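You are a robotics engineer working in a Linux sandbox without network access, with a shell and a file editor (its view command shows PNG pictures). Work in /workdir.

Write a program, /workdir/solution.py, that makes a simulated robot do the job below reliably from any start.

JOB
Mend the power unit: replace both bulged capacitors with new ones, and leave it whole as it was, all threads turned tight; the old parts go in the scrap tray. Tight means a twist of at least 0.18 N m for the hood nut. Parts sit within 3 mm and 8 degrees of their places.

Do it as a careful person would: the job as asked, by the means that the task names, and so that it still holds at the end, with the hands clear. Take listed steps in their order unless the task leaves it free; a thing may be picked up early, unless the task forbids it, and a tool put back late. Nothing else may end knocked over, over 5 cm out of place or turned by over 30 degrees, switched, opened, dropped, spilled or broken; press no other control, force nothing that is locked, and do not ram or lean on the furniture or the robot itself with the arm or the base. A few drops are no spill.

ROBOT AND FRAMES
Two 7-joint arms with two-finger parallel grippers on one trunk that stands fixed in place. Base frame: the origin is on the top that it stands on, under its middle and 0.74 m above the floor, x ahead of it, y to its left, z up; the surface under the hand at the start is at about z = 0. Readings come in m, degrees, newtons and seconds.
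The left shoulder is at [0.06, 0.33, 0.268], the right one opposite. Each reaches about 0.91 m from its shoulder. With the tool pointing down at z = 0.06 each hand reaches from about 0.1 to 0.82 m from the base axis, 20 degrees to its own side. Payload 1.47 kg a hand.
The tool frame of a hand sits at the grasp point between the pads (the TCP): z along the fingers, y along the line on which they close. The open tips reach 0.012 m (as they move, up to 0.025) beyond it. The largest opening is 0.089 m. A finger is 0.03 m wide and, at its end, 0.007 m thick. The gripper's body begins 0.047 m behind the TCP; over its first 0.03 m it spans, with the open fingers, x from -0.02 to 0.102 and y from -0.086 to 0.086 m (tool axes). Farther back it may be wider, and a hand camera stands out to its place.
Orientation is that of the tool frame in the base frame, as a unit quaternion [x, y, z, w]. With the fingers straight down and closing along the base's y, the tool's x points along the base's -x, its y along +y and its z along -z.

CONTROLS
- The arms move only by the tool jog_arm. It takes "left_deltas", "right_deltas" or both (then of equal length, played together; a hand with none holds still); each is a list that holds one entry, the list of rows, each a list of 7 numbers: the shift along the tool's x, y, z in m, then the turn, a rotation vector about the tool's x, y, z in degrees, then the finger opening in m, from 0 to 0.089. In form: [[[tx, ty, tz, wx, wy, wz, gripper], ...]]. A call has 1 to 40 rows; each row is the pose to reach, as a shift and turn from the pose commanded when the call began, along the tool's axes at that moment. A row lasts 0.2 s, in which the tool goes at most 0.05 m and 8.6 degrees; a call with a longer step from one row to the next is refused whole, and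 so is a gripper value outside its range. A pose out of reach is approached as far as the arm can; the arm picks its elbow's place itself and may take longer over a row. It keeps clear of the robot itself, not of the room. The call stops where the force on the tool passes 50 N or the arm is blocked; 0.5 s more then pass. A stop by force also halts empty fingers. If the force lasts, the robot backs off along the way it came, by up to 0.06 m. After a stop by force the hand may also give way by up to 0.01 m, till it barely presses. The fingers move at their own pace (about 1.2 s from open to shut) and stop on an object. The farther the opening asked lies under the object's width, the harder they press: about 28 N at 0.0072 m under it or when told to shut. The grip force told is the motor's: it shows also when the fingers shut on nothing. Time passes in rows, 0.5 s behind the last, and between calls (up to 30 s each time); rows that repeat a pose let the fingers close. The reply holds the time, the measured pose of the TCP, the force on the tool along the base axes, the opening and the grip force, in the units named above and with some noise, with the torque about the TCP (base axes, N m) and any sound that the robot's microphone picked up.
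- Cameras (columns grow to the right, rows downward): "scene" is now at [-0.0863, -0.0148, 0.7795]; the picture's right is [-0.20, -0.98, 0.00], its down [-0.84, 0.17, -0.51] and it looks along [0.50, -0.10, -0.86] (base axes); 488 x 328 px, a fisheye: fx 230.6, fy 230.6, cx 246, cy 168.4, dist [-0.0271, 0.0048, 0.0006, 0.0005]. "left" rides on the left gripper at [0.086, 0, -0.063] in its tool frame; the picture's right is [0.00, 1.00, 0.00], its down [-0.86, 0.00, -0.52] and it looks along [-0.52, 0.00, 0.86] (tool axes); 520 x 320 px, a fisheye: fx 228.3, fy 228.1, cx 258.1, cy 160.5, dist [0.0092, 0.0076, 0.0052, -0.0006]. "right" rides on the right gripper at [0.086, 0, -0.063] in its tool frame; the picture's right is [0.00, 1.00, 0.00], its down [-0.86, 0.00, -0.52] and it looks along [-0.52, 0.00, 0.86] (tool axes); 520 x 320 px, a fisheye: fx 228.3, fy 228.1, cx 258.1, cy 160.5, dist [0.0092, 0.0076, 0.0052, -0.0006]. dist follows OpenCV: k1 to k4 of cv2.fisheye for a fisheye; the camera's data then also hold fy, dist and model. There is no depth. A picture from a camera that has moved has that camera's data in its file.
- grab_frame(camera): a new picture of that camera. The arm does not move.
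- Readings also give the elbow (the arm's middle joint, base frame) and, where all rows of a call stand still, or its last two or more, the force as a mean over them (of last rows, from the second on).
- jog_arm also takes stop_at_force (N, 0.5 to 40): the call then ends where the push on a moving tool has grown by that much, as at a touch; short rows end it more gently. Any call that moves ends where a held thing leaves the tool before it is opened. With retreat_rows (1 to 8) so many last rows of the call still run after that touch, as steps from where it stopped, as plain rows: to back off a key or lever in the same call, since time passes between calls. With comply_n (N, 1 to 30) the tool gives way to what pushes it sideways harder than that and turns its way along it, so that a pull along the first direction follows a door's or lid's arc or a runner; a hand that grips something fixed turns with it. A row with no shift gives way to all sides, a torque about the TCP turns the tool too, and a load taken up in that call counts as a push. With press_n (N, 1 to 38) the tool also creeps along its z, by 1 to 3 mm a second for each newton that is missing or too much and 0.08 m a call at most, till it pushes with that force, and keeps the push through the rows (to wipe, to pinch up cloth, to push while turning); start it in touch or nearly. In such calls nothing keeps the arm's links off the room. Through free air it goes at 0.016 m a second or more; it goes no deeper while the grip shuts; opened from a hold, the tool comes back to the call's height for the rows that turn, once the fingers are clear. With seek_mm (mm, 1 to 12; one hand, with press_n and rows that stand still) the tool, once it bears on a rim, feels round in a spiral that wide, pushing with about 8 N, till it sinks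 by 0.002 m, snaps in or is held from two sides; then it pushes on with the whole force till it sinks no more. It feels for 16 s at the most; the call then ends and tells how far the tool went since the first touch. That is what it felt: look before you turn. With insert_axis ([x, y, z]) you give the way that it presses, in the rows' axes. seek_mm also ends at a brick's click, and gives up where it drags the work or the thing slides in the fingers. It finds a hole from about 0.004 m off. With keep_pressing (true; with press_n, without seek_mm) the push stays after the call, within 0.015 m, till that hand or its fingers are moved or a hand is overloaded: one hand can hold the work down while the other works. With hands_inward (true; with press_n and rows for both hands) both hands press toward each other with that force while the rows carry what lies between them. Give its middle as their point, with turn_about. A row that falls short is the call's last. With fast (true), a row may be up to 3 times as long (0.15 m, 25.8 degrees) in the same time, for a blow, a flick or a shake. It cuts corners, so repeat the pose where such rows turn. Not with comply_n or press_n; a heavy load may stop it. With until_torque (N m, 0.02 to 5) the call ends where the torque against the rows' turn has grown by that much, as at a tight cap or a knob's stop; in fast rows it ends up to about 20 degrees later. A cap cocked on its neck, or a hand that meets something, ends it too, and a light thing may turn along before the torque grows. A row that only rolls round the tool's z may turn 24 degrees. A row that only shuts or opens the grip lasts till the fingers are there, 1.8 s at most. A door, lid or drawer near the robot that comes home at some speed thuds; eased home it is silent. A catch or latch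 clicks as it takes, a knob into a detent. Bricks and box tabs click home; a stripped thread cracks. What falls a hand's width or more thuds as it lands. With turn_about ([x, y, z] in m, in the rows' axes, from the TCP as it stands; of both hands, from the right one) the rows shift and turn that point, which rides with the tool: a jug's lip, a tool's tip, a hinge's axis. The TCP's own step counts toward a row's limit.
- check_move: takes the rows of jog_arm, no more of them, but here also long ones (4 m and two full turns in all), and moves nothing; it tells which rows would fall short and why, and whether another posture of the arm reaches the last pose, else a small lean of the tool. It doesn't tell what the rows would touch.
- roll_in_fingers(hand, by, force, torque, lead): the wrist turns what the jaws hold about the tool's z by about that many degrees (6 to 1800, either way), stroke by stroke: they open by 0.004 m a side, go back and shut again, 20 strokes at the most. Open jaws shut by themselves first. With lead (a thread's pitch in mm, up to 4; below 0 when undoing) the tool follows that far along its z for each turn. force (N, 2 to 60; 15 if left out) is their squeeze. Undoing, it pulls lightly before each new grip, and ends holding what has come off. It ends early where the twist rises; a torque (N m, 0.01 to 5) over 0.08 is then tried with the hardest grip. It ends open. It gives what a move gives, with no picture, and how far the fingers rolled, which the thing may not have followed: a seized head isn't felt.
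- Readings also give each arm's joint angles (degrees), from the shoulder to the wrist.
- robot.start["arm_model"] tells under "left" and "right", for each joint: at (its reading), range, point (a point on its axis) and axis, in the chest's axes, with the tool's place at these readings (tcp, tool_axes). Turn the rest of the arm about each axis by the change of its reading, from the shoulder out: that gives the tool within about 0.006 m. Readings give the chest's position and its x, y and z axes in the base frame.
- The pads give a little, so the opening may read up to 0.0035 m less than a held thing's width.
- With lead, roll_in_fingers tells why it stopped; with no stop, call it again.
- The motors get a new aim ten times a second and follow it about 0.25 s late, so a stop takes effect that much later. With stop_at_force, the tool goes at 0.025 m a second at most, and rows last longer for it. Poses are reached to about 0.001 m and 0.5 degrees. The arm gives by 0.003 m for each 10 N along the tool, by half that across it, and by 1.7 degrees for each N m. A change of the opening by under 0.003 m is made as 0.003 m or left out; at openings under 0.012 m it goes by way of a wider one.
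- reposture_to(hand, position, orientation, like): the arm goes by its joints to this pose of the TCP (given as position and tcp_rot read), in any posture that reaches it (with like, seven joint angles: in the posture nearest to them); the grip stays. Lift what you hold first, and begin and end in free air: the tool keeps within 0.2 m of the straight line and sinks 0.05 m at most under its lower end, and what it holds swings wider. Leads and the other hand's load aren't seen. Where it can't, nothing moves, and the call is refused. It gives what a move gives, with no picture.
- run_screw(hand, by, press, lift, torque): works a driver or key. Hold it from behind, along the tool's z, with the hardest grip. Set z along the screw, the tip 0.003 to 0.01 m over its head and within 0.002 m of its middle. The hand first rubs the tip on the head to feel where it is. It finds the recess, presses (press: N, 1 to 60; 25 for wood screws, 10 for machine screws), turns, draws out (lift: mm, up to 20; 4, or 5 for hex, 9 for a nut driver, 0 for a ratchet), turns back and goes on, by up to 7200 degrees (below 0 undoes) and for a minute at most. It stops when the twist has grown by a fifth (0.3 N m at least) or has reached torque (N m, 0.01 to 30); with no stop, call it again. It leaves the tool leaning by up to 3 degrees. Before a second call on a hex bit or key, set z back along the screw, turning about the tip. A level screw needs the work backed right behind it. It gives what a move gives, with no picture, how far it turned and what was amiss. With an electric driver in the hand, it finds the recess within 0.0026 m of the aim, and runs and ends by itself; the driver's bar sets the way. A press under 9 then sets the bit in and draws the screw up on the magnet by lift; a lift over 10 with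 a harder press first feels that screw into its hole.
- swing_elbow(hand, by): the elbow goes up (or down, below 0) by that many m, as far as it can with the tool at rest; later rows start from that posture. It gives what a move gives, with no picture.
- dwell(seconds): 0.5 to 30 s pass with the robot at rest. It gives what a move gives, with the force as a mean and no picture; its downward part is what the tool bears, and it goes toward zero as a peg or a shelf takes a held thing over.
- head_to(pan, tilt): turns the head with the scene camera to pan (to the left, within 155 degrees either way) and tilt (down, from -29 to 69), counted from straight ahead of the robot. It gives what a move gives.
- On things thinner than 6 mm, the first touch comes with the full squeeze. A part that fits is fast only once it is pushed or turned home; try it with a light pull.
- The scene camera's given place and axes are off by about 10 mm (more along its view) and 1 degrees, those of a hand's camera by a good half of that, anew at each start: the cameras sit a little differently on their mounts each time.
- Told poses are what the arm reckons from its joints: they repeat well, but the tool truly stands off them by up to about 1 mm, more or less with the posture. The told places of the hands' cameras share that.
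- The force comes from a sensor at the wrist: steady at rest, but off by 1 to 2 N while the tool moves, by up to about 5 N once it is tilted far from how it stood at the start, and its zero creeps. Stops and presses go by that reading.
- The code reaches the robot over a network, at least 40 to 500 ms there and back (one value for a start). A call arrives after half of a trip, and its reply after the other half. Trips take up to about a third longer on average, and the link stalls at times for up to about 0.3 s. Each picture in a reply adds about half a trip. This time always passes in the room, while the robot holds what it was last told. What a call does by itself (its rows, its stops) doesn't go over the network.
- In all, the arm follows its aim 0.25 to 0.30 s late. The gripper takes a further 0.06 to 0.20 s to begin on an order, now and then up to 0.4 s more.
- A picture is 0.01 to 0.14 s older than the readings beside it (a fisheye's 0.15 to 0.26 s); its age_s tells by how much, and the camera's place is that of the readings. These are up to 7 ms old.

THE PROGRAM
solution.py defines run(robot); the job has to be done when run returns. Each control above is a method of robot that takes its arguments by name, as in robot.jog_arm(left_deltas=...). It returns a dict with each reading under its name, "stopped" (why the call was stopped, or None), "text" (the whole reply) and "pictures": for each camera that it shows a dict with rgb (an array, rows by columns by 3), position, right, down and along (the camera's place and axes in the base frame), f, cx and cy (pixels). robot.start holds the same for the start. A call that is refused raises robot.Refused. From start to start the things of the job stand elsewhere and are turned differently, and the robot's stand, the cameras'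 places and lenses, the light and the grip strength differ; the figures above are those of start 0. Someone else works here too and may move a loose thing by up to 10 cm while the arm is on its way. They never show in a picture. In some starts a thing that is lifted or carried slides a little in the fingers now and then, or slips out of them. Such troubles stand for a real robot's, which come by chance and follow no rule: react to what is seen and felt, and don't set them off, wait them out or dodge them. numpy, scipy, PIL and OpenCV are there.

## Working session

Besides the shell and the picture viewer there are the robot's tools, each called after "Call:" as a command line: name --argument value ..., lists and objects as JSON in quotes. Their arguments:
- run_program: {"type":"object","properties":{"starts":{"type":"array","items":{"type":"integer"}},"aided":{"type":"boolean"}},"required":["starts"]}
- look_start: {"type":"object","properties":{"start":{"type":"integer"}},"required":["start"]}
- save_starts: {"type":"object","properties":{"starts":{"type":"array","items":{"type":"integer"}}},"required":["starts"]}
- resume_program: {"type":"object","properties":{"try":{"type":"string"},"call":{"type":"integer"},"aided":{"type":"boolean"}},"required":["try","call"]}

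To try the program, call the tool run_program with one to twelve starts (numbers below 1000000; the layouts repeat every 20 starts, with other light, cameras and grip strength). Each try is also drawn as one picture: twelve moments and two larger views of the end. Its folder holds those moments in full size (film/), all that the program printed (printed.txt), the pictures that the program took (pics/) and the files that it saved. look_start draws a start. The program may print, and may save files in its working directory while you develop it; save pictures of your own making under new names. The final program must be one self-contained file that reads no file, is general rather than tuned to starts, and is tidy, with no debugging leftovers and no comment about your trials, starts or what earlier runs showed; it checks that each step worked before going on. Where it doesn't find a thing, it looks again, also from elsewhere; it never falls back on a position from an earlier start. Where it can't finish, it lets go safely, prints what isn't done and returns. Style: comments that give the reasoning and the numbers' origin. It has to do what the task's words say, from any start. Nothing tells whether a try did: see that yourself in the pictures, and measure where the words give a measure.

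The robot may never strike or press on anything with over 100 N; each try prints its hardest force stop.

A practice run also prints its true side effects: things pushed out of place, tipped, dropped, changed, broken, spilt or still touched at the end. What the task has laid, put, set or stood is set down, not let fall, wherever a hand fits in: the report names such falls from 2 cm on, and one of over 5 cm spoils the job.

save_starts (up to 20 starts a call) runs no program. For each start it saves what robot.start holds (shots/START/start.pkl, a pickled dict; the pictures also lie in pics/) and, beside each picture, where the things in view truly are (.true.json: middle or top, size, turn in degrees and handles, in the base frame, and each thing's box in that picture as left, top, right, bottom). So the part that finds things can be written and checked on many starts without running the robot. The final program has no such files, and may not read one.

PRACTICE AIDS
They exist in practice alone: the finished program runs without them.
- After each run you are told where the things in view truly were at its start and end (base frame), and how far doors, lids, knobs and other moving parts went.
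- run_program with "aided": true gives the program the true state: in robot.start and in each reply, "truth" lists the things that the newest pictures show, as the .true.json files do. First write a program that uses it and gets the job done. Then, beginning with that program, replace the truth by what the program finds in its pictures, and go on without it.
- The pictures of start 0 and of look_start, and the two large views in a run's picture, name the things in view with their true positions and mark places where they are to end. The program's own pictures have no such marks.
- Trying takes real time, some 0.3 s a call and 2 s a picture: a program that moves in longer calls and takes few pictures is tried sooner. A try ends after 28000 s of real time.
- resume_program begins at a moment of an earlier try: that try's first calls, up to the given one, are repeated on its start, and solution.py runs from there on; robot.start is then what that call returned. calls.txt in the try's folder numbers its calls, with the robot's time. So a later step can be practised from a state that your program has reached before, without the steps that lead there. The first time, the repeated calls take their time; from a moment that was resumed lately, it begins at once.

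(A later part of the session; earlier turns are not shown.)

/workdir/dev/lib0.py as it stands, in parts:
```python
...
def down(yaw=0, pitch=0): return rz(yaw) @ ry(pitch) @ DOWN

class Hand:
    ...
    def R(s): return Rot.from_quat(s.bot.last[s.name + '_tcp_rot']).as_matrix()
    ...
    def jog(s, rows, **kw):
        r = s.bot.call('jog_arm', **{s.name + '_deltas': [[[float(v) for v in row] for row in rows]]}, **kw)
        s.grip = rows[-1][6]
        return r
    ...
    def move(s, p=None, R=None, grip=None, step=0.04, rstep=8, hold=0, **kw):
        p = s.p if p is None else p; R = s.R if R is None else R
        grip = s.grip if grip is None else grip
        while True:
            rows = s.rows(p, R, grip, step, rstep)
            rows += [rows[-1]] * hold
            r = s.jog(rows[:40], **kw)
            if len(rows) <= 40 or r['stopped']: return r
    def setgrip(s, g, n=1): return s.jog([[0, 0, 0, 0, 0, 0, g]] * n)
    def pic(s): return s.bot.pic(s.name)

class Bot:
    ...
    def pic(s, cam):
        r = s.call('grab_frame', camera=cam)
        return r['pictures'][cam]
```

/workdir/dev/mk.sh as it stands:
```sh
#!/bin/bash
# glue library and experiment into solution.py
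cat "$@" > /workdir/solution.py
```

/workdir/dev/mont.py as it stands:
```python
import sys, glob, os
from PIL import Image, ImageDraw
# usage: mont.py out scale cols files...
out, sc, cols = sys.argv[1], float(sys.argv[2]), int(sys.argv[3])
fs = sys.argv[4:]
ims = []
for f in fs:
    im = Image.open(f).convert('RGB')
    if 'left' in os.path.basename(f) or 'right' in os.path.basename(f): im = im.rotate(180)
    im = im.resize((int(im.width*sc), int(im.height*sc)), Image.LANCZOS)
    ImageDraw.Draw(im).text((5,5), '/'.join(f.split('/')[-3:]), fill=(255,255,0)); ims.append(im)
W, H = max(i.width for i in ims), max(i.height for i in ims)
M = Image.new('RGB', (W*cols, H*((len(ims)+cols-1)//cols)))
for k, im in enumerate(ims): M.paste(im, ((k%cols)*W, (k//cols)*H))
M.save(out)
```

Call:
resume_program --try "006_start0" --call 72 --aided true

```text
start 0: the program ran to its end; ended at 238 s after 50 calls; force stops 0; side effects: none; picture: runs/007_start0/film.png
truly, at the start (base frame, m): vented hood middle [0.399, 0.1, 0.062], turned -90.0 degrees; capacitor middle [0.278, -0.143, 0.02], turned 4.0 degrees; capacitor middle [0.319, -0.16, 0.041], turned -90.0 degrees; hood nut middle [0.399, 0.198, 0.083], turned -90.0 degrees; hood nut middle [0.399, 0.002, 0.083], turned -90.0 degrees; scrap top [0.405, -0.168, 0.012], turned 96.0 degrees; power unit middle [0.399, 0.1, 0.05], turned -90.0 degrees; power job board middle [0.474, 0.1, 0.012], turned -90.0 degrees; power unit leaflet middle [0.635, 0.1, 0.141], turned -90.0 degrees; scrap tray middle [0.405, -0.168, 0.02], turned 96.0 degrees
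truly, at the end (base frame, m): clamp bar middle [0.235, 0.2, 0.012], turned -90.0 degrees; vented hood middle [0.399, 0.359, 0.043], turned -90.0 degrees; capacitor middle [0.278, -0.143, 0.02], turned 4.0 degrees; capacitor middle [0.399, 0.122, 0.043], turned -90.0 degrees; capacitor middle [0.319, -0.16, 0.041], turned -90.0 degrees; capacitor middle [0.399, 0.034, 0.043], turned -90.0 degrees; hood nut middle [0.28, 0.25, 0.015], turned 0.0 degrees; hood nut middle [0.279, 0.18, 0.015], turned 0.0 degrees; bulged capacitor middle [0.399, 0.166, 0.043], turned -90.0 degrees; bulged capacitor middle [0.405, -0.167, 0.024], turned -180.0 degrees; scrap top [0.405, -0.168, 0.012], turned 96.0 degrees; scrap tray middle [0.405, -0.168, 0.02], turned 96.0 degrees; power unit middle [0.399, 0.1, 0.05], turned -90.0 degrees; power job board middle [0.474, 0.1, 0.012], turned -90.0 degrees; caddy leaflet middle [0.529, -0.55, 0.133], turned -90.0 degrees; pocket torch middle [0.085, -0.585, 0.048], turned -86.0 degrees
3] T=[-0.06 -0.16  0.01] w=0.0249 gf=27.9 q=[88.6, 11.6, -51.1, 138.0, 15.6, 35.6, -64.8] stop=None
      left joints allow a turn about the tool's z of: [110.0, -270.0]
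[27] pull t=204.6 p=[0.3987 0.0771 0.0708] z=[-0.003  0.    -1.   ] x=[-0.003 -1.     0.   ] F=[ 0.  -0.9  0.2] T=[0.09 0.01 0.  ] w=0.0249 gf=28.0 q=[88.9, 10.9, -51.6, 137.8, 14.6, 36.3, -64.1] stop=None
      left joints allow a turn about the tool's z of: [110.0, -270.0]
[28] pull t=205.7 p=[0.3987 0.077  0.0737] z=[-0.003  0.    -1.   ] x=[-0.003 -1.     0.   ] F=[ 0.3 -0.2 -0.1] T=[ 0.04 -0.04  0.  ] w=0.0249 gf=28.1 q=[89.1, 10.4, -51.9, 137.6, 13.9, 36.9, -63.6] stop=None
      left joints allow a turn about the tool's z of: [110.0, -270.0] | heard: pop
[29] pull t=206.7 p=[0.3987 0.077  0.0761] z=[-0.003  0.    -1.   ] x=[-0.003 -1.     0.   ] F=[ 0.1 -0.3 -0.3] T=[ 0.05  0.01 -0.01] w=0.0249 gf=28.4 q=[89.3, 9.9, -52.2, 137.6, 13.1, 37.2, -63.1] stop=None
      left joints allow a turn about the tool's z of: [110.0, -270.0]
[('bulged capacitor', [0.399, 0.079, 0.102], -90.0, 0)]
[32]  t=210.7 p=[ 0.4055 -0.1688  0.1239] z=[ 0.003  0.003 -1.   ] x=[ 0.003 -1.    -0.003] F=[ 0.2 -0.2 -0.3] T=[ 0.05  0.   -0.01] w=0.0244 gf=27.9 q=[85.6, 38.8, -39.5, 89.1, 26.7, 61.9, -50.4] stop=None
      left joints allow a turn about the tool's z of: [140.0, -240.0]
[34] cap set t=214.1 p=[ 0.4056 -0.1678  0.0534] z=[ 0.001  0.001 -1.   ] x=[ 0.003 -1.    -0.001] F=[-0.1  0.   0.7] T=[ 0.04 -0.07 -0.01] w=0.0244 gf=28.0 q=[83.1, 44.0, -35.1, 92.0, 29.5, 53.6, -52.2] stop=stopped in row 8 (left hand): the force on the tool changed by as much as was asked; the commanded pose now lies on the row's line, as far along as the tool got
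      left joints allow a turn about the tool's z of: [170.0, -240.0] | stopped in row 8 (left hand): the force on the tool changed by as much as was asked; the commanded pose now lies on the row's line, as far along as the tool got
[('bulged capacitor', [0.399, 0.166, 0.043], -90.0, 0), ('bulged capacitor', [0.405, -0.167, 0.024], -180.0, 90)]
[45]  t=230.1 p=[0.4597 0.0783 0.0896] z=[-0.002 -0.002 -1.   ] x=[-1.     0.006  0.002] F=[-0.2  0.1  0.3] T=[-0.01 -0.03 -0.01] w=0.0889 gf=0.0 q=[68.2, 31.1, -26.1, 101.7, 16.9, 51.2, -145.0] stop=None
      taken
[50]  t=237.8 p=[ 0.32   -0.1605  0.1413] z=[ 0.003  0.    -1.   ] x=[ 0.003 -1.     0.   ] F=[-0.1 -0.3  0. ] T=[ 0.04 -0.01 -0.01] w=0.0405 gf=0.1 q=[67.7, 21.2, -6.2, 104.2, 2.6, 54.7, -29.5] stop=None
      taken
```

```bash
cd /workdir; d=$(ls -d runs/*/ | tail -1); grep '^\[' $d/printed.txt | cut -c1-250; ls $d/pics/*png;  python3 dev/mont.py view/a.png 1.3 3 $(ls $d/pics/*.png)
```

```text
[0] r t=167.9 p=[0.4703 0.1004 0.1295] z=[ 0.  0. -1.] x=[-1.    -0.004 -0.   ] F=[ 0.1 -0.3  0. ] T=[ 0.04  0.02 -0.01] w=0.0889 gf=0.0 q=[65.0, 31.2, -22.8, 93.5, 13.7, 58.0, -142.3] stop=None
[7] bar t=179.4 p=[0.399  0.0993 0.0932] z=[-0.001  0.004 -1.   ] x=[-0.007 -1.    -0.004] F=[ 0.  -0.3  0.3] T=[ 0.05 -0.07  0.03] w=0.0161 gf=27.7 q=[69.3, 1.9, -35.0, 139.8, 1.6, 38.9, -57.4] stop=None
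[8] bar up t=181.8 p=[0.3994 0.0999 0.1361] z=[-0.001  0.001 -1.   ] x=[-0.    -1.    -0.001] F=[-0.5  0.   0. ] T=[ 0.01 -0.08 -0.01] w=0.0161 gf=27.9 q=[68.5, -4.4, -34.2, 137.4, -3.5, 46.4, -53.2] stop=None
[12] bar set t=186.7 p=[0.2353 0.1994 0.0343] z=[-0.001 -0.001 -1.   ] x=[ 0.    -1.     0.001] F=[-0.6 -0.3  0.7] T=[ 0.14 -0.07  0.01] w=0.0161 gf=27.6 q=[56.9, -26.9, -31.0, 178.0, -28.9, 28.6, -35.4] stop=stopped in row 6 (left hand): the force o
[24] cap t=201.6 p=[0.3988 0.077  0.0658] z=[-0.003  0.    -1.   ] x=[-0.001 -1.     0.   ] F=[ 0.5 -0.3  0.4] T=[ 0.05 -0.05  0.  ] w=0.0249 gf=28.2 q=[88.3, 12.0, -50.9, 137.7, 16.2, 35.8, -65.3] stop=None
[25] pull t=202.6 p=[0.3987 0.0771 0.0659] z=[ 0.  0. -1.] x=[-0.003 -1.    -0.   ] F=[ 2.6 -1.7 -5.4] T=[-0.03 -0.09  0.  ] w=0.0249 gf=27.7 q=[88.4, 11.9, -50.9, 137.9, 16.0, 35.6, -65.2] stop=None
[26] pull t=203.6 p=[0.3985 0.0772 0.0673] z=[ 0.001 -0.001 -1.   ] x=[-0.003 -1.     0.001] F=[ 3.6 -2.6 -8.3] T=[-0.06 -0.16  0.01] w=0.0249 gf=27.9 q=[88.6, 11.6, -51.1, 138.0, 15.6, 35.6, -64.8] stop=None
[27] pull t=204.6 p=[0.3987 0.0771 0.0708] z=[-0.003  0.    -1.   ] x=[-0.003 -1.     0.   ] F=[ 0.  -0.9  0.2] T=[0.09 0.01 0.  ] w=0.0249 gf=28.0 q=[88.9, 10.9, -51.6, 137.8, 14.6, 36.3, -64.1] stop=None
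[28] pull t=205.7 p=[0.3987 0.077  0.0737] z=[-0.003  0.    -1.   ] x=[-0.003 -1.     0.   ] F=[ 0.3 -0.2 -0.1] T=[ 0.04 -0.04  0.  ] w=0.0249 gf=28.1 q=[89.1, 10.4, -51.9, 137.6, 13.9, 36.9, -63.6] stop=None
[29] pull t=206.7 p=[0.3987 0.077  0.0761] z=[-0.003  0.    -1.   ] x=[-0.003 -1.     0.   ] F=[ 0.1 -0.3 -0.3] T=[ 0.05  0.01 -0.01] w=0.0249 gf=28.4 q=[89.3, 9.9, -52.2, 137.6, 13.1, 37.2, -63.1] stop=None
[('bulged capacitor', [0.399, 0.079, 0.102], -90.0, 0)]
[32]  t=210.7 p=[ 0.4055 -0.1688  0.1239] z=[ 0.003  0.003 -1.   ] x=[ 0.003 -1.    -0.003] F=[ 0.2 -0.2 -0.3] T=[ 0.05  0.   -0.01] w=0.0244 gf=27.9 q=[85.6, 38.8, -39.5, 89.1, 26.7, 61.9, -50.4] stop=None
[34] cap set t=214.1 p=[ 0.4056 -0.1678  0.0534] z=[ 0.001  0.001 -1.   ] x=[ 0.003 -1.    -0.001] F=[-0.1  0.   0.7] T=[ 0.04 -0.07 -0.01] w=0.0244 gf=28.0 q=[83.1, 44.0, -35.1, 92.0, 29.5, 53.6, -52.2] stop=stopped in row 8 (left hand): the force o
[('bulged capacitor', [0.399, 0.166, 0.043], -90.0, 0), ('bulged capacitor', [0.405, -0.167, 0.024], -180.0, 90)]
[45]  t=230.1 p=[0.4597 0.0783 0.0896] z=[-0.002 -0.002 -1.   ] x=[-1.     0.006  0.002] F=[-0.2  0.1  0.3] T=[-0.01 -0.03 -0.01] w=0.0889 gf=0.0 q=[68.2, 31.1, -26.1, 101.7, 16.9, 51.2, -145.0] stop=None
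[50]  t=237.8 p=[ 0.32   -0.1605  0.1413] z=[ 0.003  0.    -1.   ] x=[ 0.003 -1.     0.   ] F=[-0.1 -0.3  0. ] T=[ 0.04 -0.01 -0.01] w=0.0405 gf=0.1 q=[67.7, 21.2, -6.2, 104.2, 2.6, 54.7, -29.5] stop=None
runs/007_start0//pics/097_scene.png
runs/007_start0//pics/101_left.png
runs/007_start0//pics/104_left.png
runs/007_start0//pics/107_left.png
runs/007_start0//pics/114_left.png
runs/007_start0//pics/116_left.png
runs/007_start0//pics/118_left.png
runs/007_start0//pics/120_left.png
runs/007_start0//pics/123_left.png
runs/007_start0//pics/131_left.png
runs/007_start0//pics/137_left.png
runs/007_start0//pics/139_left.png
runs/007_start0//pics/141_left.png
runs/007_start0//pics/147_right.png
runs/007_start0//pics/149_right.png
runs/007_start0//pics/153_left.png
```

View /workdir/view/a.png

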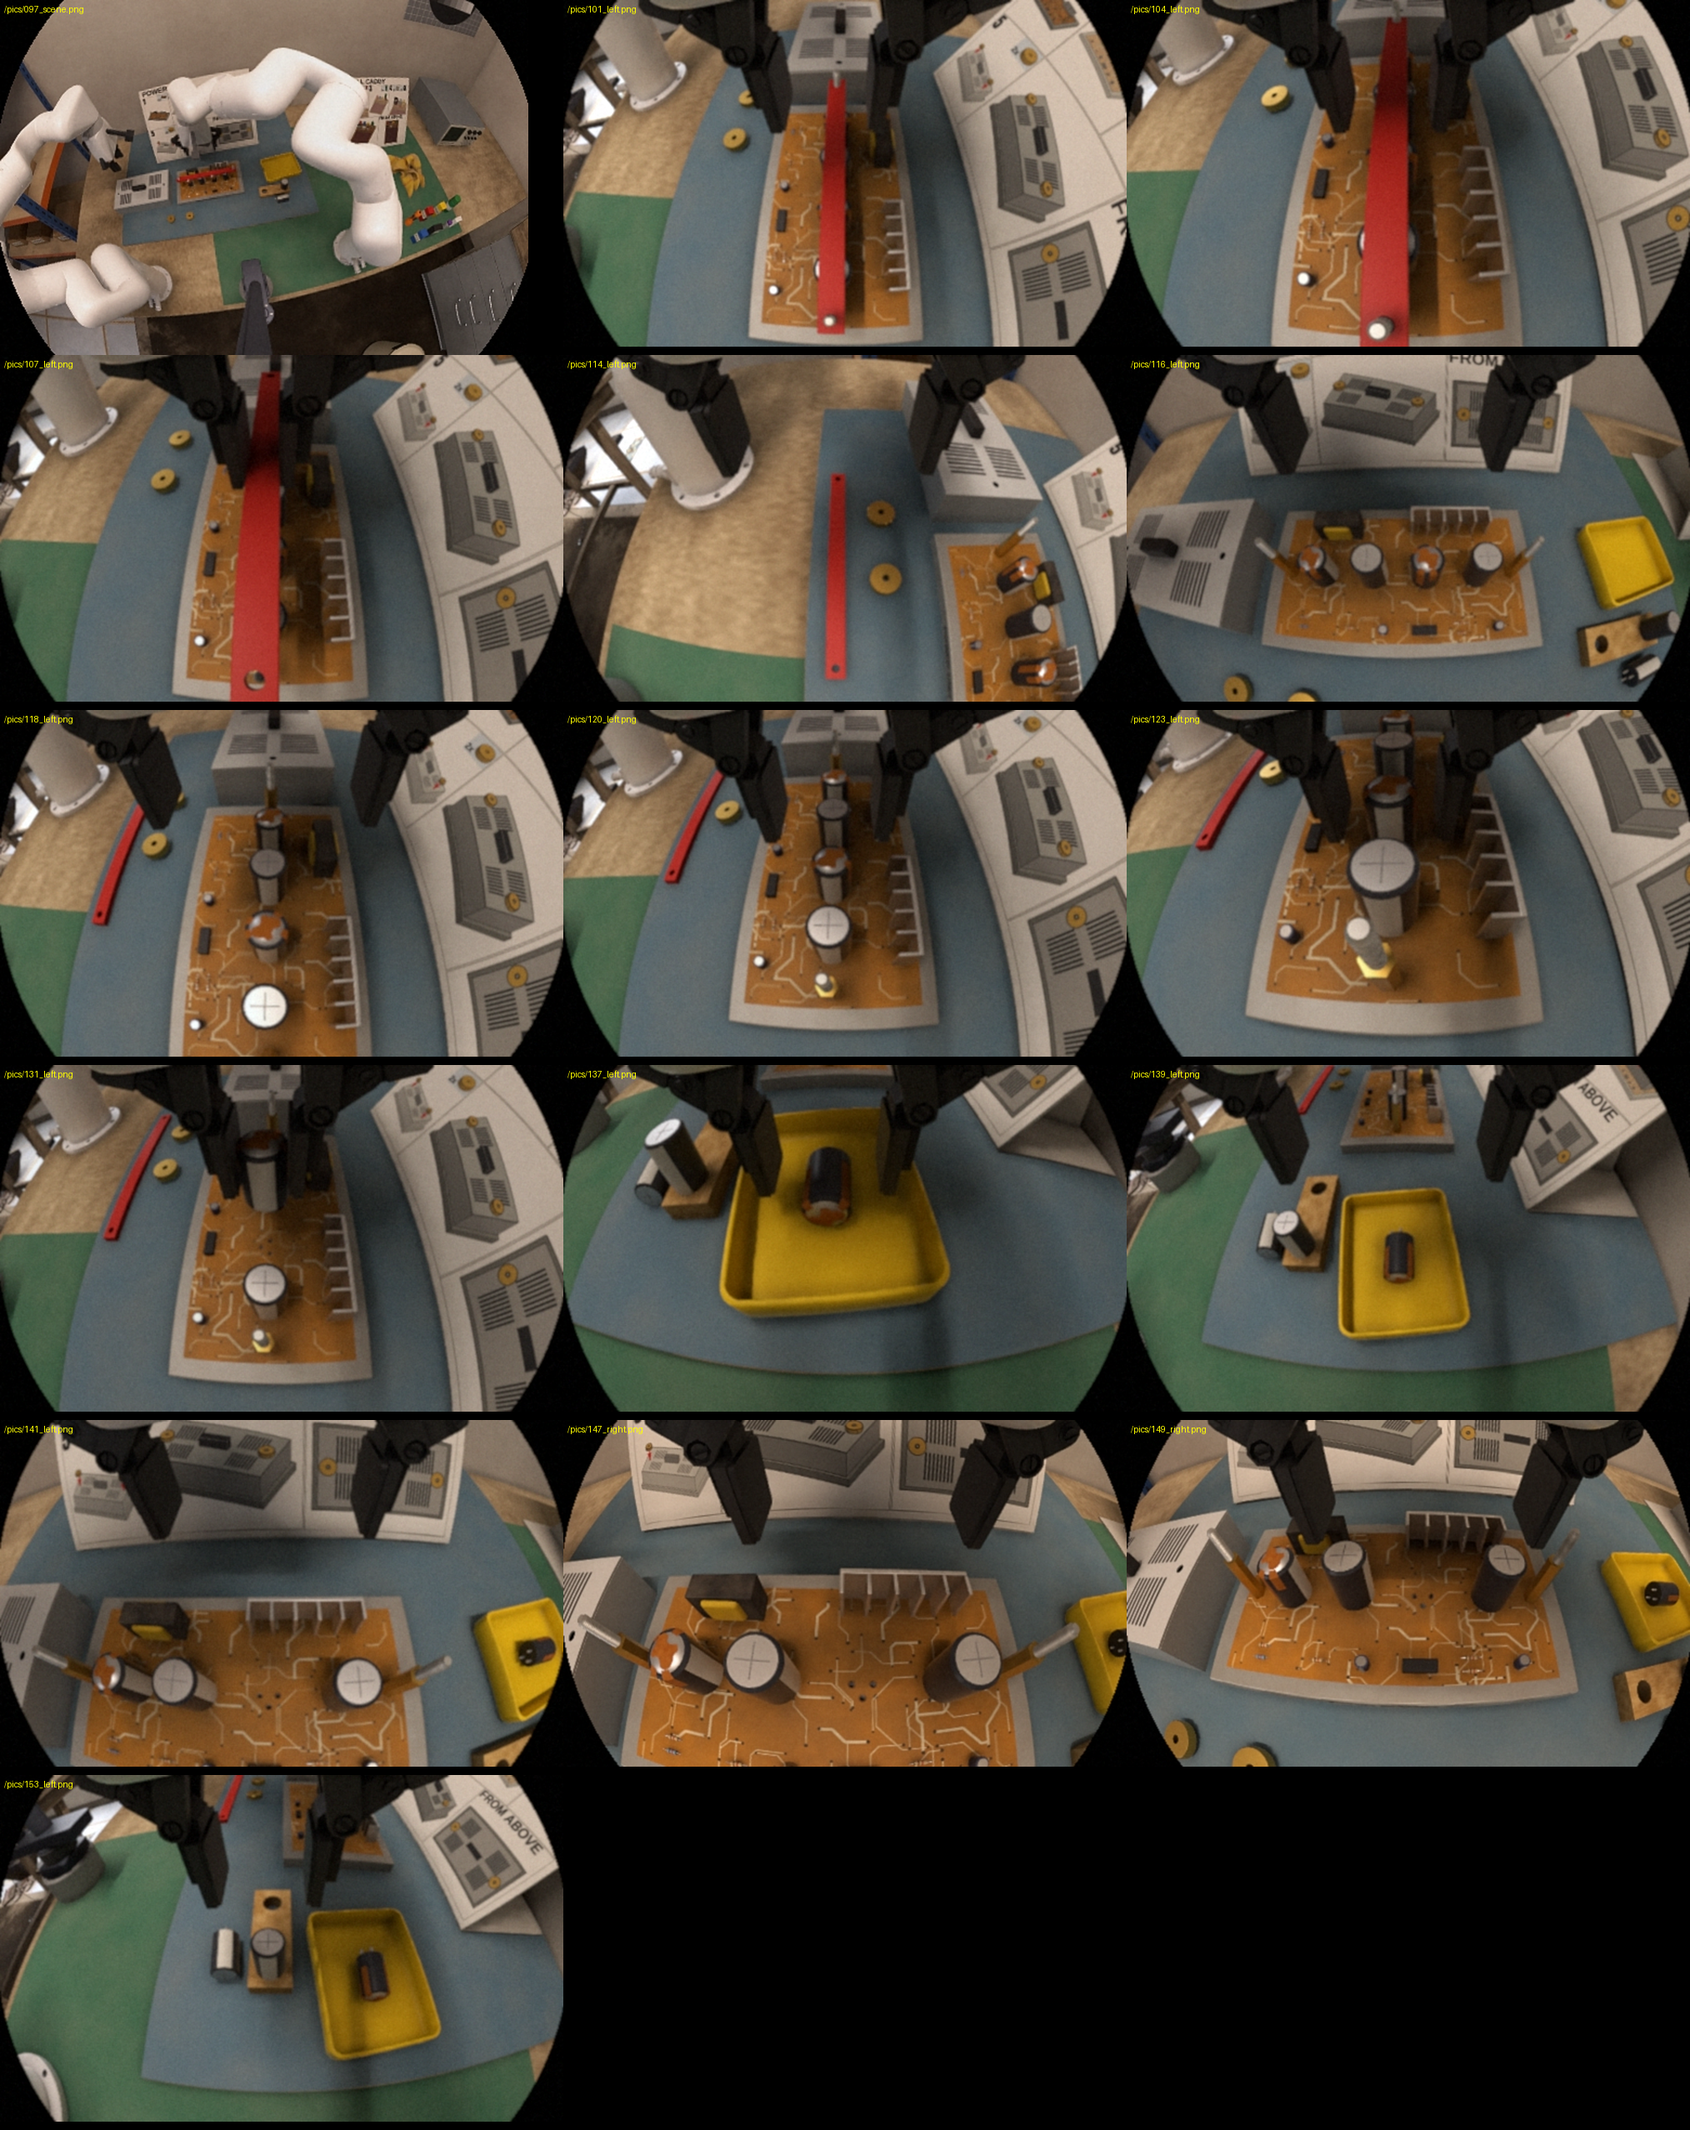

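```bash
cd /workdir; cat > dev/e5.py <<'EOF'
def tr(b,*names): print('[T]',[(t['name'],t['centre'],t['yaw'],t['tilt']) for t in b.last['truth'] if any(n == t['name'] for n in names)])
def sh(H,tag):
    L=H.bot.last; yaw=np.degrees(np.arctan2(-H.R[1,0],-H.R[0,0]))
    print(f"[{H.bot.n}] {tag} t={L['time_s']} p={np.round(H.p*1000,1)} yaw={yaw:.1f} F={H.F} T={H.T} w={H.w} stop={str(L['stopped'])[:18]}", [l for l in L['text'].split('\n') if not l.startswith(('left','right','time_s','chest','head pan','stopped'))])
def run(robot):
    b = Bot(robot); L, R = b.L, b.Rr
    L.move([0.319,-0.16,0.068], down(90), step=0.02, hold=1); sh(L,'at')
    L.move([0.319,-0.16,0.068], down(90)); sh(L,'at'); L.pic()
    L.setgrip(0.0); sh(L,'grip'); L.pic()
    L.move([0.319,-0.16,0.13], down(90), step=0.02); L.pic()
    L.move([0.399,0.078,0.135], down(90)); L.pic(); tr(b,'capacitor')
    for dx,dy,dyaw in ((0,0,0),(1,0,0),(0,1,0),(2,0,0),(0,-2,0),(0,0,7),(0,0,-14),(3,0,0)):
        c=np.array([0.399+dx/1000,0.078+dy/1000,0])
        L.move(c+[0,0,0.081], down(90+dyaw), step=0.02); L.move(c+[0,0,0.0795], down(90+dyaw)); sh(L,f'--- over {dx,dy,dyaw}')
        L.jog([[0,0,0.001*i,0,0,0,0] for i in range(1,13)], stop_at_force=4); sh(L,'touch')
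        L.jog([[0,0,0,0,0,0,0]]*6, press_n=20); sh(L,'press')
        L.pic(); 
        if (dx,dy,dyaw)==(0,0,0): tr(b,'capacitor')
        L.jog([[0,0,-0.004*i,0,0,0,0] for i in range(1,5)]); sh(L,'up')
    c=np.array([0.399+0.0025,0.078,0])
    L.move(c+[0,0,0.0785], down(90), step=0.02); sh(L,'seek from')
    L.jog([[0,0,0,0,0,0,0]]*4, press_n=20, seek_mm=4); sh(L,'seek')
    L.setgrip(0.04); L.move(c+[0,0,0.13], down(90)); L.pic(); tr(b,'capacitor')
EOF
dev/mk.sh dev/lib0.py dev/e5.py
```

```text
(no output)
```

Call:
resume_program --try "007_start0" --call 122 --aided true

```text
start 0: the program ran to its end; ended at 322 s after 62 calls; force stops 0; side effects: none; picture: runs/008_start0/film.png
truly, at the start (base frame, m): vented hood middle [0.399, 0.1, 0.062], turned -90.0 degrees; capacitor middle [0.278, -0.143, 0.02], turned 4.0 degrees; capacitor middle [0.319, -0.16, 0.041], turned -90.0 degrees; hood nut middle [0.399, 0.198, 0.083], turned -90.0 degrees; hood nut middle [0.399, 0.002, 0.083], turned -90.0 degrees; scrap top [0.405, -0.168, 0.012], turned 96.0 degrees; power unit middle [0.399, 0.1, 0.05], turned -90.0 degrees; power job board middle [0.474, 0.1, 0.012], turned -90.0 degrees; power unit leaflet middle [0.635, 0.1, 0.141], turned -90.0 degrees; scrap tray middle [0.405, -0.168, 0.02], turned 96.0 degrees
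truly, at the end (base frame, m): clamp bar middle [0.235, 0.2, 0.012], turned -90.0 degrees; vented hood middle [0.399, 0.359, 0.043], turned -90.0 degrees; capacitor middle [0.278, -0.143, 0.02], turned 4.0 degrees; capacitor middle [0.399, 0.122, 0.043], turned -90.0 degrees; capacitor middle [0.4, 0.076, 0.046], turned -90.0 degrees; capacitor middle [0.398, 0.034, 0.043], turned -90.0 degrees; hood nut middle [0.28, 0.249, 0.015], turned 0.0 degrees; hood nut middle [0.279, 0.179, 0.015], turned 0.0 degrees; bulged capacitor middle [0.399, 0.166, 0.043], turned -90.0 degrees; bulged capacitor middle [0.406, -0.168, 0.024], turned -180.0 degrees; scrap top [0.405, -0.168, 0.012], turned 96.0 degrees; power unit middle [0.399, 0.1, 0.05], turned -90.0 degrees; power job board middle [0.474, 0.1, 0.012], turned -90.0 degrees; power unit leaflet middle [0.635, 0.1, 0.141], turned -90.0 degrees; scrap tray middle [0.405, -0.168, 0.02], turned 96.0 degrees; caddy leaflet middle [0.529, -0.55, 0.133], turned -90.0 degrees
73.5 p=[401.2  77.8  82.5] yaw=89.6 F=[-0.5  0.1 -0.3] T=[-0.02 -0.08  0.  ] w=0.0249 stop=None []
[35] --- over (0, -2, 0) t=275.1 p=[398.6  76.1  79.8] yaw=90.2 F=[-0.4 -0.1  0. ] T=[ 0.01 -0.06  0.01] w=0.0249 stop=None []
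[36] touch t=276.8 p=[399.   75.9  77.7] yaw=90.2 F=[-0.2 -0.4  0.2] T=[ 0.03 -0.08  0.  ] w=0.0249 stop=stopped in row 5 ( []
[37] press t=278.6 p=[400.9  74.5  77.6] yaw=90.1 F=[-4.8  3.9 20.4] T=[ 0.14  0.27 -0.02] w=0.0249 stop=None []
[39] up t=280.1 p=[398.8  75.4  83.9] yaw=90.2 F=[-0.2 -0.1 -0.1] T=[ 0.02 -0.04  0.  ] w=0.0249 stop=None []
[41] --- over (0, 0, 7) t=282.0 p=[398.9  78.3  79.6] yaw=96.8 F=[-0.1  0.   0. ] T=[ 0.   -0.02  0.01] w=0.0249 stop=None []
[42] touch t=283.4 p=[398.2  77.5  78.5] yaw=96.8 F=[-0.5  0.   0.4] T=[-0.03  0.05  0.  ] w=0.0249 stop=stopped in row 4 ( []
[43] press t=285.4 p=[399.7  75.7  76. ] yaw=96.6 F=[-7.1  2.8 19. ] T=[ 0.12  0.29 -0.11] w=0.0253 stop=None []
[45] up t=287.0 p=[398.5  78.   82.6] yaw=96.9 F=[-0.4 -0.2 -0.2] T=[ 0.03 -0.07  0.  ] w=0.0253 stop=None []
[47] --- over (0, 0, -14) t=289.2 p=[398.6  77.8  79.4] yaw=75.7 F=[-0.1 -0.1 -0.4] T=[ 0.03 -0.03  0.  ] w=0.0253 stop=None []
[48] touch t=290.9 p=[399.   78.2  77.1] yaw=75.8 F=[-0.3  0.2  0.2] T=[-0.01 -0.08  0.01] w=0.0253 stop=stopped in row 5 ( []
[49] press t=292.7 p=[400.8  76.5  77. ] yaw=75.7 F=[-4.6  3.4 19.3] T=[ 0.11  0.23 -0.01] w=0.0253 stop=None []
[51] up t=294.3 p=[399.1  78.3  82.2] yaw=75.8 F=[-0.3 -0.1 -0.2] T=[ 0.01 -0.06  0.  ] w=0.0253 stop=None []
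[53] --- over (3, 0, 0) t=296.1 p=[401.2  78.8  79.3] yaw=89.8 F=[-0.3  0.5 -0.5] T=[-0.07 -0.06  0.01] w=0.0249 stop=None []
[54] touch t=297.9 p=[402.   78.2  77.1] yaw=89.8 F=[-0.6  0.4  0.2] T=[-0.05 -0.1   0.01] w=0.0249 stop=stopped in row 6 ( []
[55] press t=299.7 p=[402.9  77.7  76.7] yaw=89.8 F=[-6.4  3.5 19. ] T=[ 0.14  0.27 -0.02] w=0.0253 stop=None []
[57] up t=301.3 p=[401.2  78.9  83. ] yaw=89.8 F=[ 0.  -0.2  0. ] T=[ 0.03 -0.01  0.  ] w=0.0253 stop=None []
[58] seek from t=302.1 p=[402.3  77.2  79.1] yaw=90.3 F=[-0.4  0.1 -0.2] T=[-0.01 -0.07  0.01] w=0.0253 stop=None []
[59] seek t=319.3 p=[400.7  74.5  72.6] yaw=93.4 F=[-2.9  1.7  5.7] T=[ 0.07  0.12 -0.01] w=0.0253 stop=None ['the left tool went since the first touch: [-0.0021, -0.0025, -0.0044]']
[T] [('capacitor', [0.278, -0.143, 0.02], 4.0, 90), ('capacitor', [0.399, 0.122, 0.043], -90.0, 0), ('capacitor', [0.4, 0.076, 0.046], -90.0, 6), ('capacitor', [0.398, 0.034, 0.043], -90.0, 0)]
```

```bash
cd /workdir; d=$(ls -d runs/*/ | tail -1); grep '^\[' $d/printed.txt | cut -c1-330 | head -30
```

```text
[1] at t=239.6 p=[ 319.1 -159.6   67.2] yaw=90.1 F=[-0.3  0.   0.1] T=[ 0.   -0.05  0.  ] w=0.0405 stop=None []
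[2] at t=240.6 p=[ 319.1 -160.    68.7] yaw=90.2 F=[ 0.3  0.3 -0.2] T=[-0.04  0.03  0.  ] w=0.0405 stop=None []
[4] grip t=242.1 p=[ 319.4 -159.8   68.8] yaw=90.2 F=[-0.1  0.   0.1] T=[ 0.   -0.02  0.  ] w=0.0249 stop=None []
[T] [('capacitor', [0.278, -0.143, 0.02], 4.0, 90), ('capacitor', [0.399, 0.122, 0.043], -90.0, 0), ('capacitor', [0.4, 0.077, 0.106], -90.0, 1), ('capacitor', [0.399, 0.034, 0.043], -90.0, 0)]
[11] --- over (0, 0, 0) t=248.0 p=[399.5  77.2  79.7] yaw=89.8 F=[-0.2  0.1 -0.1] T=[-0.02 -0.04  0.  ] w=0.0249 stop=None []
[12] touch t=249.7 p=[399.   77.8  77.4] yaw=89.8 F=[-1.   0.1  1. ] T=[ 0.04 -0.08  0.  ] w=0.0249 stop=stopped in row 6 ( []
[13] press t=251.6 p=[399.2  77.4  70.9] yaw=89.9 F=[-8.3  6.3 21.4] T=[ 0.19  0.26 -0.02] w=0.0249 stop=None ['heard: snap']
[T] [('capacitor', [0.278, -0.143, 0.02], 4.0, 90), ('capacitor', [0.399, 0.122, 0.043], -90.0, 0), ('capacitor', [0.399, 0.078, 0.043], -90.0, 1), ('capacitor', [0.399, 0.034, 0.043], -90.0, 0)]
[15] up t=253.2 p=[399.2  77.6  77.8] yaw=89.8 F=[-0.7  0.2  0.6] T=[0.03 0.03 0.01] w=0.0249 stop=None ['heard: pop']
[17] --- over (1, 0, 0) t=254.9 p=[399.9  77.6  79.7] yaw=90.2 F=[-0.1  0.  -0.1] T=[ 0.   -0.03  0.  ] w=0.0249 stop=None []
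[18] touch t=256.5 p=[399.3  77.7  77.7] yaw=90.2 F=[-0.9 -0.2  0.8] T=[0.02 0.04 0.  ] w=0.0249 stop=stopped in row 5 ( []
[19] press t=258.3 p=[399.5  77.4  70.8] yaw=90.2 F=[-9.   6.5 21.6] T=[ 0.19  0.26 -0.04] w=0.0249 stop=None ['heard: snap']
[21] up t=259.9 p=[399.2  77.5  74.2] yaw=90.1 F=[-0.6 -0.8 -2.4] T=[ 0.02 -0.01 -0.01] w=0.0249 stop=None []
[23] --- over (0, 1, 0) t=261.5 p=[398.3  79.   79.4] yaw=90.1 F=[-0.4  0.2 -0.1] T=[-0.04 -0.08  0.01] w=0.0249 stop=None []
[24] touch t=263.3 p=[399.1  78.3  77. ] yaw=90.1 F=[ 0.6 -0.1  0.5] T=[-0.02 -0.08  0.  ] w=0.0249 stop=stopped in row 6 ( []
[25] press t=265.1 p=[399.2  77.9  70.6] yaw=90.0 F=[-5.8  4.2 19.8] T=[ 0.14  0.12 -0.03] w=0.0249 stop=None ['heard: snap']
[27] up t=266.7 p=[398.4  78.2  73.7] yaw=90.0 F=[ 3.7 -2.6 -8.3] T=[-0.12 -0.23 -0.02] w=0.0249 stop=None []
[29] --- over (2, 0, 0) t=268.3 p=[401.1  78.4  79.4] yaw=89.6 F=[-0.4  0.6  0. ] T=[-0.09 -0.07  0.  ] w=0.0249 stop=None []
[30] touch t=270.0 p=[401.7  77.2  77.5] yaw=89.6 F=[-0.3  0.2  0.6] T=[ 0.   -0.03  0.  ] w=0.0249 stop=stopped in row 5 ( []
[31] press t=271.8 p=[403.6  76.1  77.5] yaw=89.6 F=[-3.7  3.  19. ] T=[0.1  0.15 0.  ] w=0.0249 stop=None []
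[33] up t=273.5 p=[401.2  77.8  82.5] yaw=89.6 F=[-0.5  0.1 -0.3] T=[-0.02 -0.08  0.  ] w=0.0249 stop=None []
[35] --- over (0, -2, 0) t=275.1 p=[398.6  76.1  79.8] yaw=90.2 F=[-0.4 -0.1  0. ] T=[ 0.01 -0.06  0.01] w=0.0249 stop=None []
[36] touch t=276.8 p=[399.   75.9  77.7] yaw=90.2 F=[-0.2 -0.4  0.2] T=[ 0.03 -0.08  0.  ] w=0.0249 stop=stopped in row 5 ( []
[37] press t=278.6 p=[400.9  74.5  77.6] yaw=90.1 F=[-4.8  3.9 20.4] T=[ 0.14  0.27 -0.02] w=0.0249 stop=None []
[39] up t=280.1 p=[398.8  75.4  83.9] yaw=90.2 F=[-0.2 -0.1 -0.1] T=[ 0.02 -0.04  0.  ] w=0.0249 stop=None []
[41] --- over (0, 0, 7) t=282.0 p=[398.9  78.3  79.6] yaw=96.8 F=[-0.1  0.   0. ] T=[ 0.   -0.02  0.01] w=0.0249 stop=None []
[42] touch t=283.4 p=[398.2  77.5  78.5] yaw=96.8 F=[-0.5  0.   0.4] T=[-0.03  0.05  0.  ] w=0.0249 stop=stopped in row 4 ( []
[43] press t=285.4 p=[399.7  75.7  76. ] yaw=96.6 F=[-7.1  2.8 19. ] T=[ 0.12  0.29 -0.11] w=0.0253 stop=None []
[45] up t=287.0 p=[398.5  78.   82.6] yaw=96.9 F=[-0.4 -0.2 -0.2] T=[ 0.03 -0.07  0.  ] w=0.0253 stop=None []
[47] --- over (0, 0, -14) t=289.2 p=[398.6  77.8  79.4] yaw=75.7 F=[-0.1 -0.1 -0.4] T=[ 0.03 -0.03  0.  ] w=0.0253 stop=None []
```

```bash
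cd /workdir; cat > dev/lib1.py <<'EOF'
import numpy as np, cv2, pickle, time
from scipy.spatial.transform import Rotation as Rot

def rz(d): return Rot.from_euler('z', d, degrees=True).as_matrix()
def ry(d): return Rot.from_euler('y', d, degrees=True).as_matrix()
DOWN = np.diag([-1., 1., -1.])
def down(yaw=0, pitch=0): return rz(yaw) @ ry(pitch) @ DOWN

class Hand:
    def __init__(s, bot, name):
        s.bot, s.name = bot, name
        s.grip = min(0.089, bot.last[name + '_gripper_width'])
        if bot.last[name + '_gripper_force'] > 10: s.grip = 0
        s.cp, s.cR = s.p, s.R
    @property
    def p(s): return np.array(s.bot.last[s.name + '_position'])
    @property
    def R(s): return Rot.from_quat(s.bot.last[s.name + '_tcp_rot']).as_matrix()
    @property
    def F(s): return np.array(s.bot.last[s.name + '_contact_force'])
    @property
    def T(s): return np.array(s.bot.last[s.name + '_wrist_torque'])
    @property
    def w(s): return s.bot.last[s.name + '_gripper_width']
    def st(s, tag=''):
        L = s.bot.last
        e = Rot.from_matrix(s.R @ s.cR.T).as_rotvec(degrees=True)
        extra=[l for l in L['text'].split('\n') if not l.startswith(('left','right','time_s','chest','head pan','stopped'))]
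        print(f"[{s.bot.n}] {tag} t={L['time_s']} p={np.round(s.p*1000,1)} e={np.round((s.p-s.cp)*1000,1)} er={np.round(e,2)} F={s.F} T={s.T} w={s.w} q={np.round(L[s.name+'_joint angles']).astype(int)} {str(L['stopped'] or '')[:60]}", *extra)
    def jog(s, rows, **kw):
        r = s.bot.call('jog_arm', **{s.name + '_deltas': [[[float(v) for v in row] for row in rows]]}, **kw)
        s.grip = rows[-1][6]
        d = s.cR @ np.array(rows[-1][:3]); w = np.array(rows[-1][3:6], float)
        if r['stopped'] and np.linalg.norm(d) > 0:
            k = np.clip((s.p - s.cp) @ d / (d @ d), 0, 1); d = d*k; w = w*k
        s.cp = s.cp + d; s.cR = s.cR @ Rot.from_rotvec(w, degrees=True).as_matrix()
        return r
    def rows(s, p, R, grip, step, rstep):
        d = s.cR.T @ (np.array(p) - s.cp); w = Rot.from_matrix(s.cR.T @ R).as_rotvec(degrees=True)
        if np.hypot(w[0], w[1]) < 0.05 and np.linalg.norm(d) < 1e-5: rstep = 23
        n = int(max(1, np.ceil(np.linalg.norm(d) / step), np.ceil(np.linalg.norm(w) / rstep)))
        return [[*(d * k / n), *(w * k / n), grip] for k in range(1, n + 1)]
    def move(s, p=None, R=None, grip=None, step=0.045, rstep=8.4, hold=0, **kw):
        p = s.cp if p is None else p; R = s.cR if R is None else R
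        grip = s.grip if grip is None else grip
        while True:
            rows = s.rows(p, R, grip, step, rstep)
            rows += [rows[-1]] * hold
            r = s.jog(rows[:40], **kw)
            if len(rows) <= 40 or r['stopped']: return r
    def setgrip(s, g, n=1): return s.jog([[0, 0, 0, 0, 0, 0, g]] * n)
    def pic(s, tag=''):
        p = s.bot.pic(s.name)
        s.bot.k += 1
        pickle.dump(dict(pic=p, p=s.p, R=s.R, w=s.w, tag=tag, hand=s.name, truth=s.bot.last.get('truth')), open(f'shot_{s.bot.k:03d}.pkl', 'wb'))
        return p

class Bot:
    def __init__(s, robot):
        s.robot, s.last, s.n = robot, dict(robot.start), 0
        s.L, s.Rr = Hand(s, 'left'), Hand(s, 'right')
        s.k = 0
    def call(s, name, **kw):
        r = getattr(s.robot, name)(**kw); s.n += 1
        s.last.update(r)
        return r
    def pic(s, cam):
        r = s.call('grab_frame', camera=cam)
        return r['pictures'][cam]
    def true(s, name): return [t for t in s.last['truth'] if t['name'] == name]
EOF
cat > dev/e6.py <<'EOF'
def run(robot):
    b = Bot(robot); L, R = b.L, b.Rr
    u = np.array(b.true('power unit')[0]['centre']); u[2]=0
    R.move([0.28,-0.40,0.27], down())
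    for off,yaw in (((0.03,0,0.22),0),((0.0,0.0,0.15),0),((0,0,0.17),90),((0,0,0.17),180),((0,0,0.17),270)):
        L.move(L.cp, down(yaw)); L.move(u+off, hold=2); L.st('view'); L.pic('hood')
    L.move(L.cp, down(180)); L.move(L.cp, down(90)); L.move(u+[0,0,0.13], hold=1); L.st('a')
    L.setgrip(L.grip); L.st('still')
    for d in ([0.0005,0,0],[0.0005,0,0],[-0.001,0,0],[0,0.0005,0],[0,0.0005,0],[0,-0.001,0],[0,0,0.002],[0,0,0.01],[0,0,-0.012]):
        L.move(L.cp+d); L.st(str(d))
    L.setgrip(L.grip,5); L.st('still')
    L.move([u[0]-0.06,u[1]-0.12,0.25], down(90), hold=2); L.pic('survey')
    L.move([u[0]-0.06,u[1]-0.24,0.25], down(0), hold=2); L.pic('survey'); L.st()
EOF
dev/mk.sh dev/lib1.py dev/e6.py
```

```text
(no output)
```

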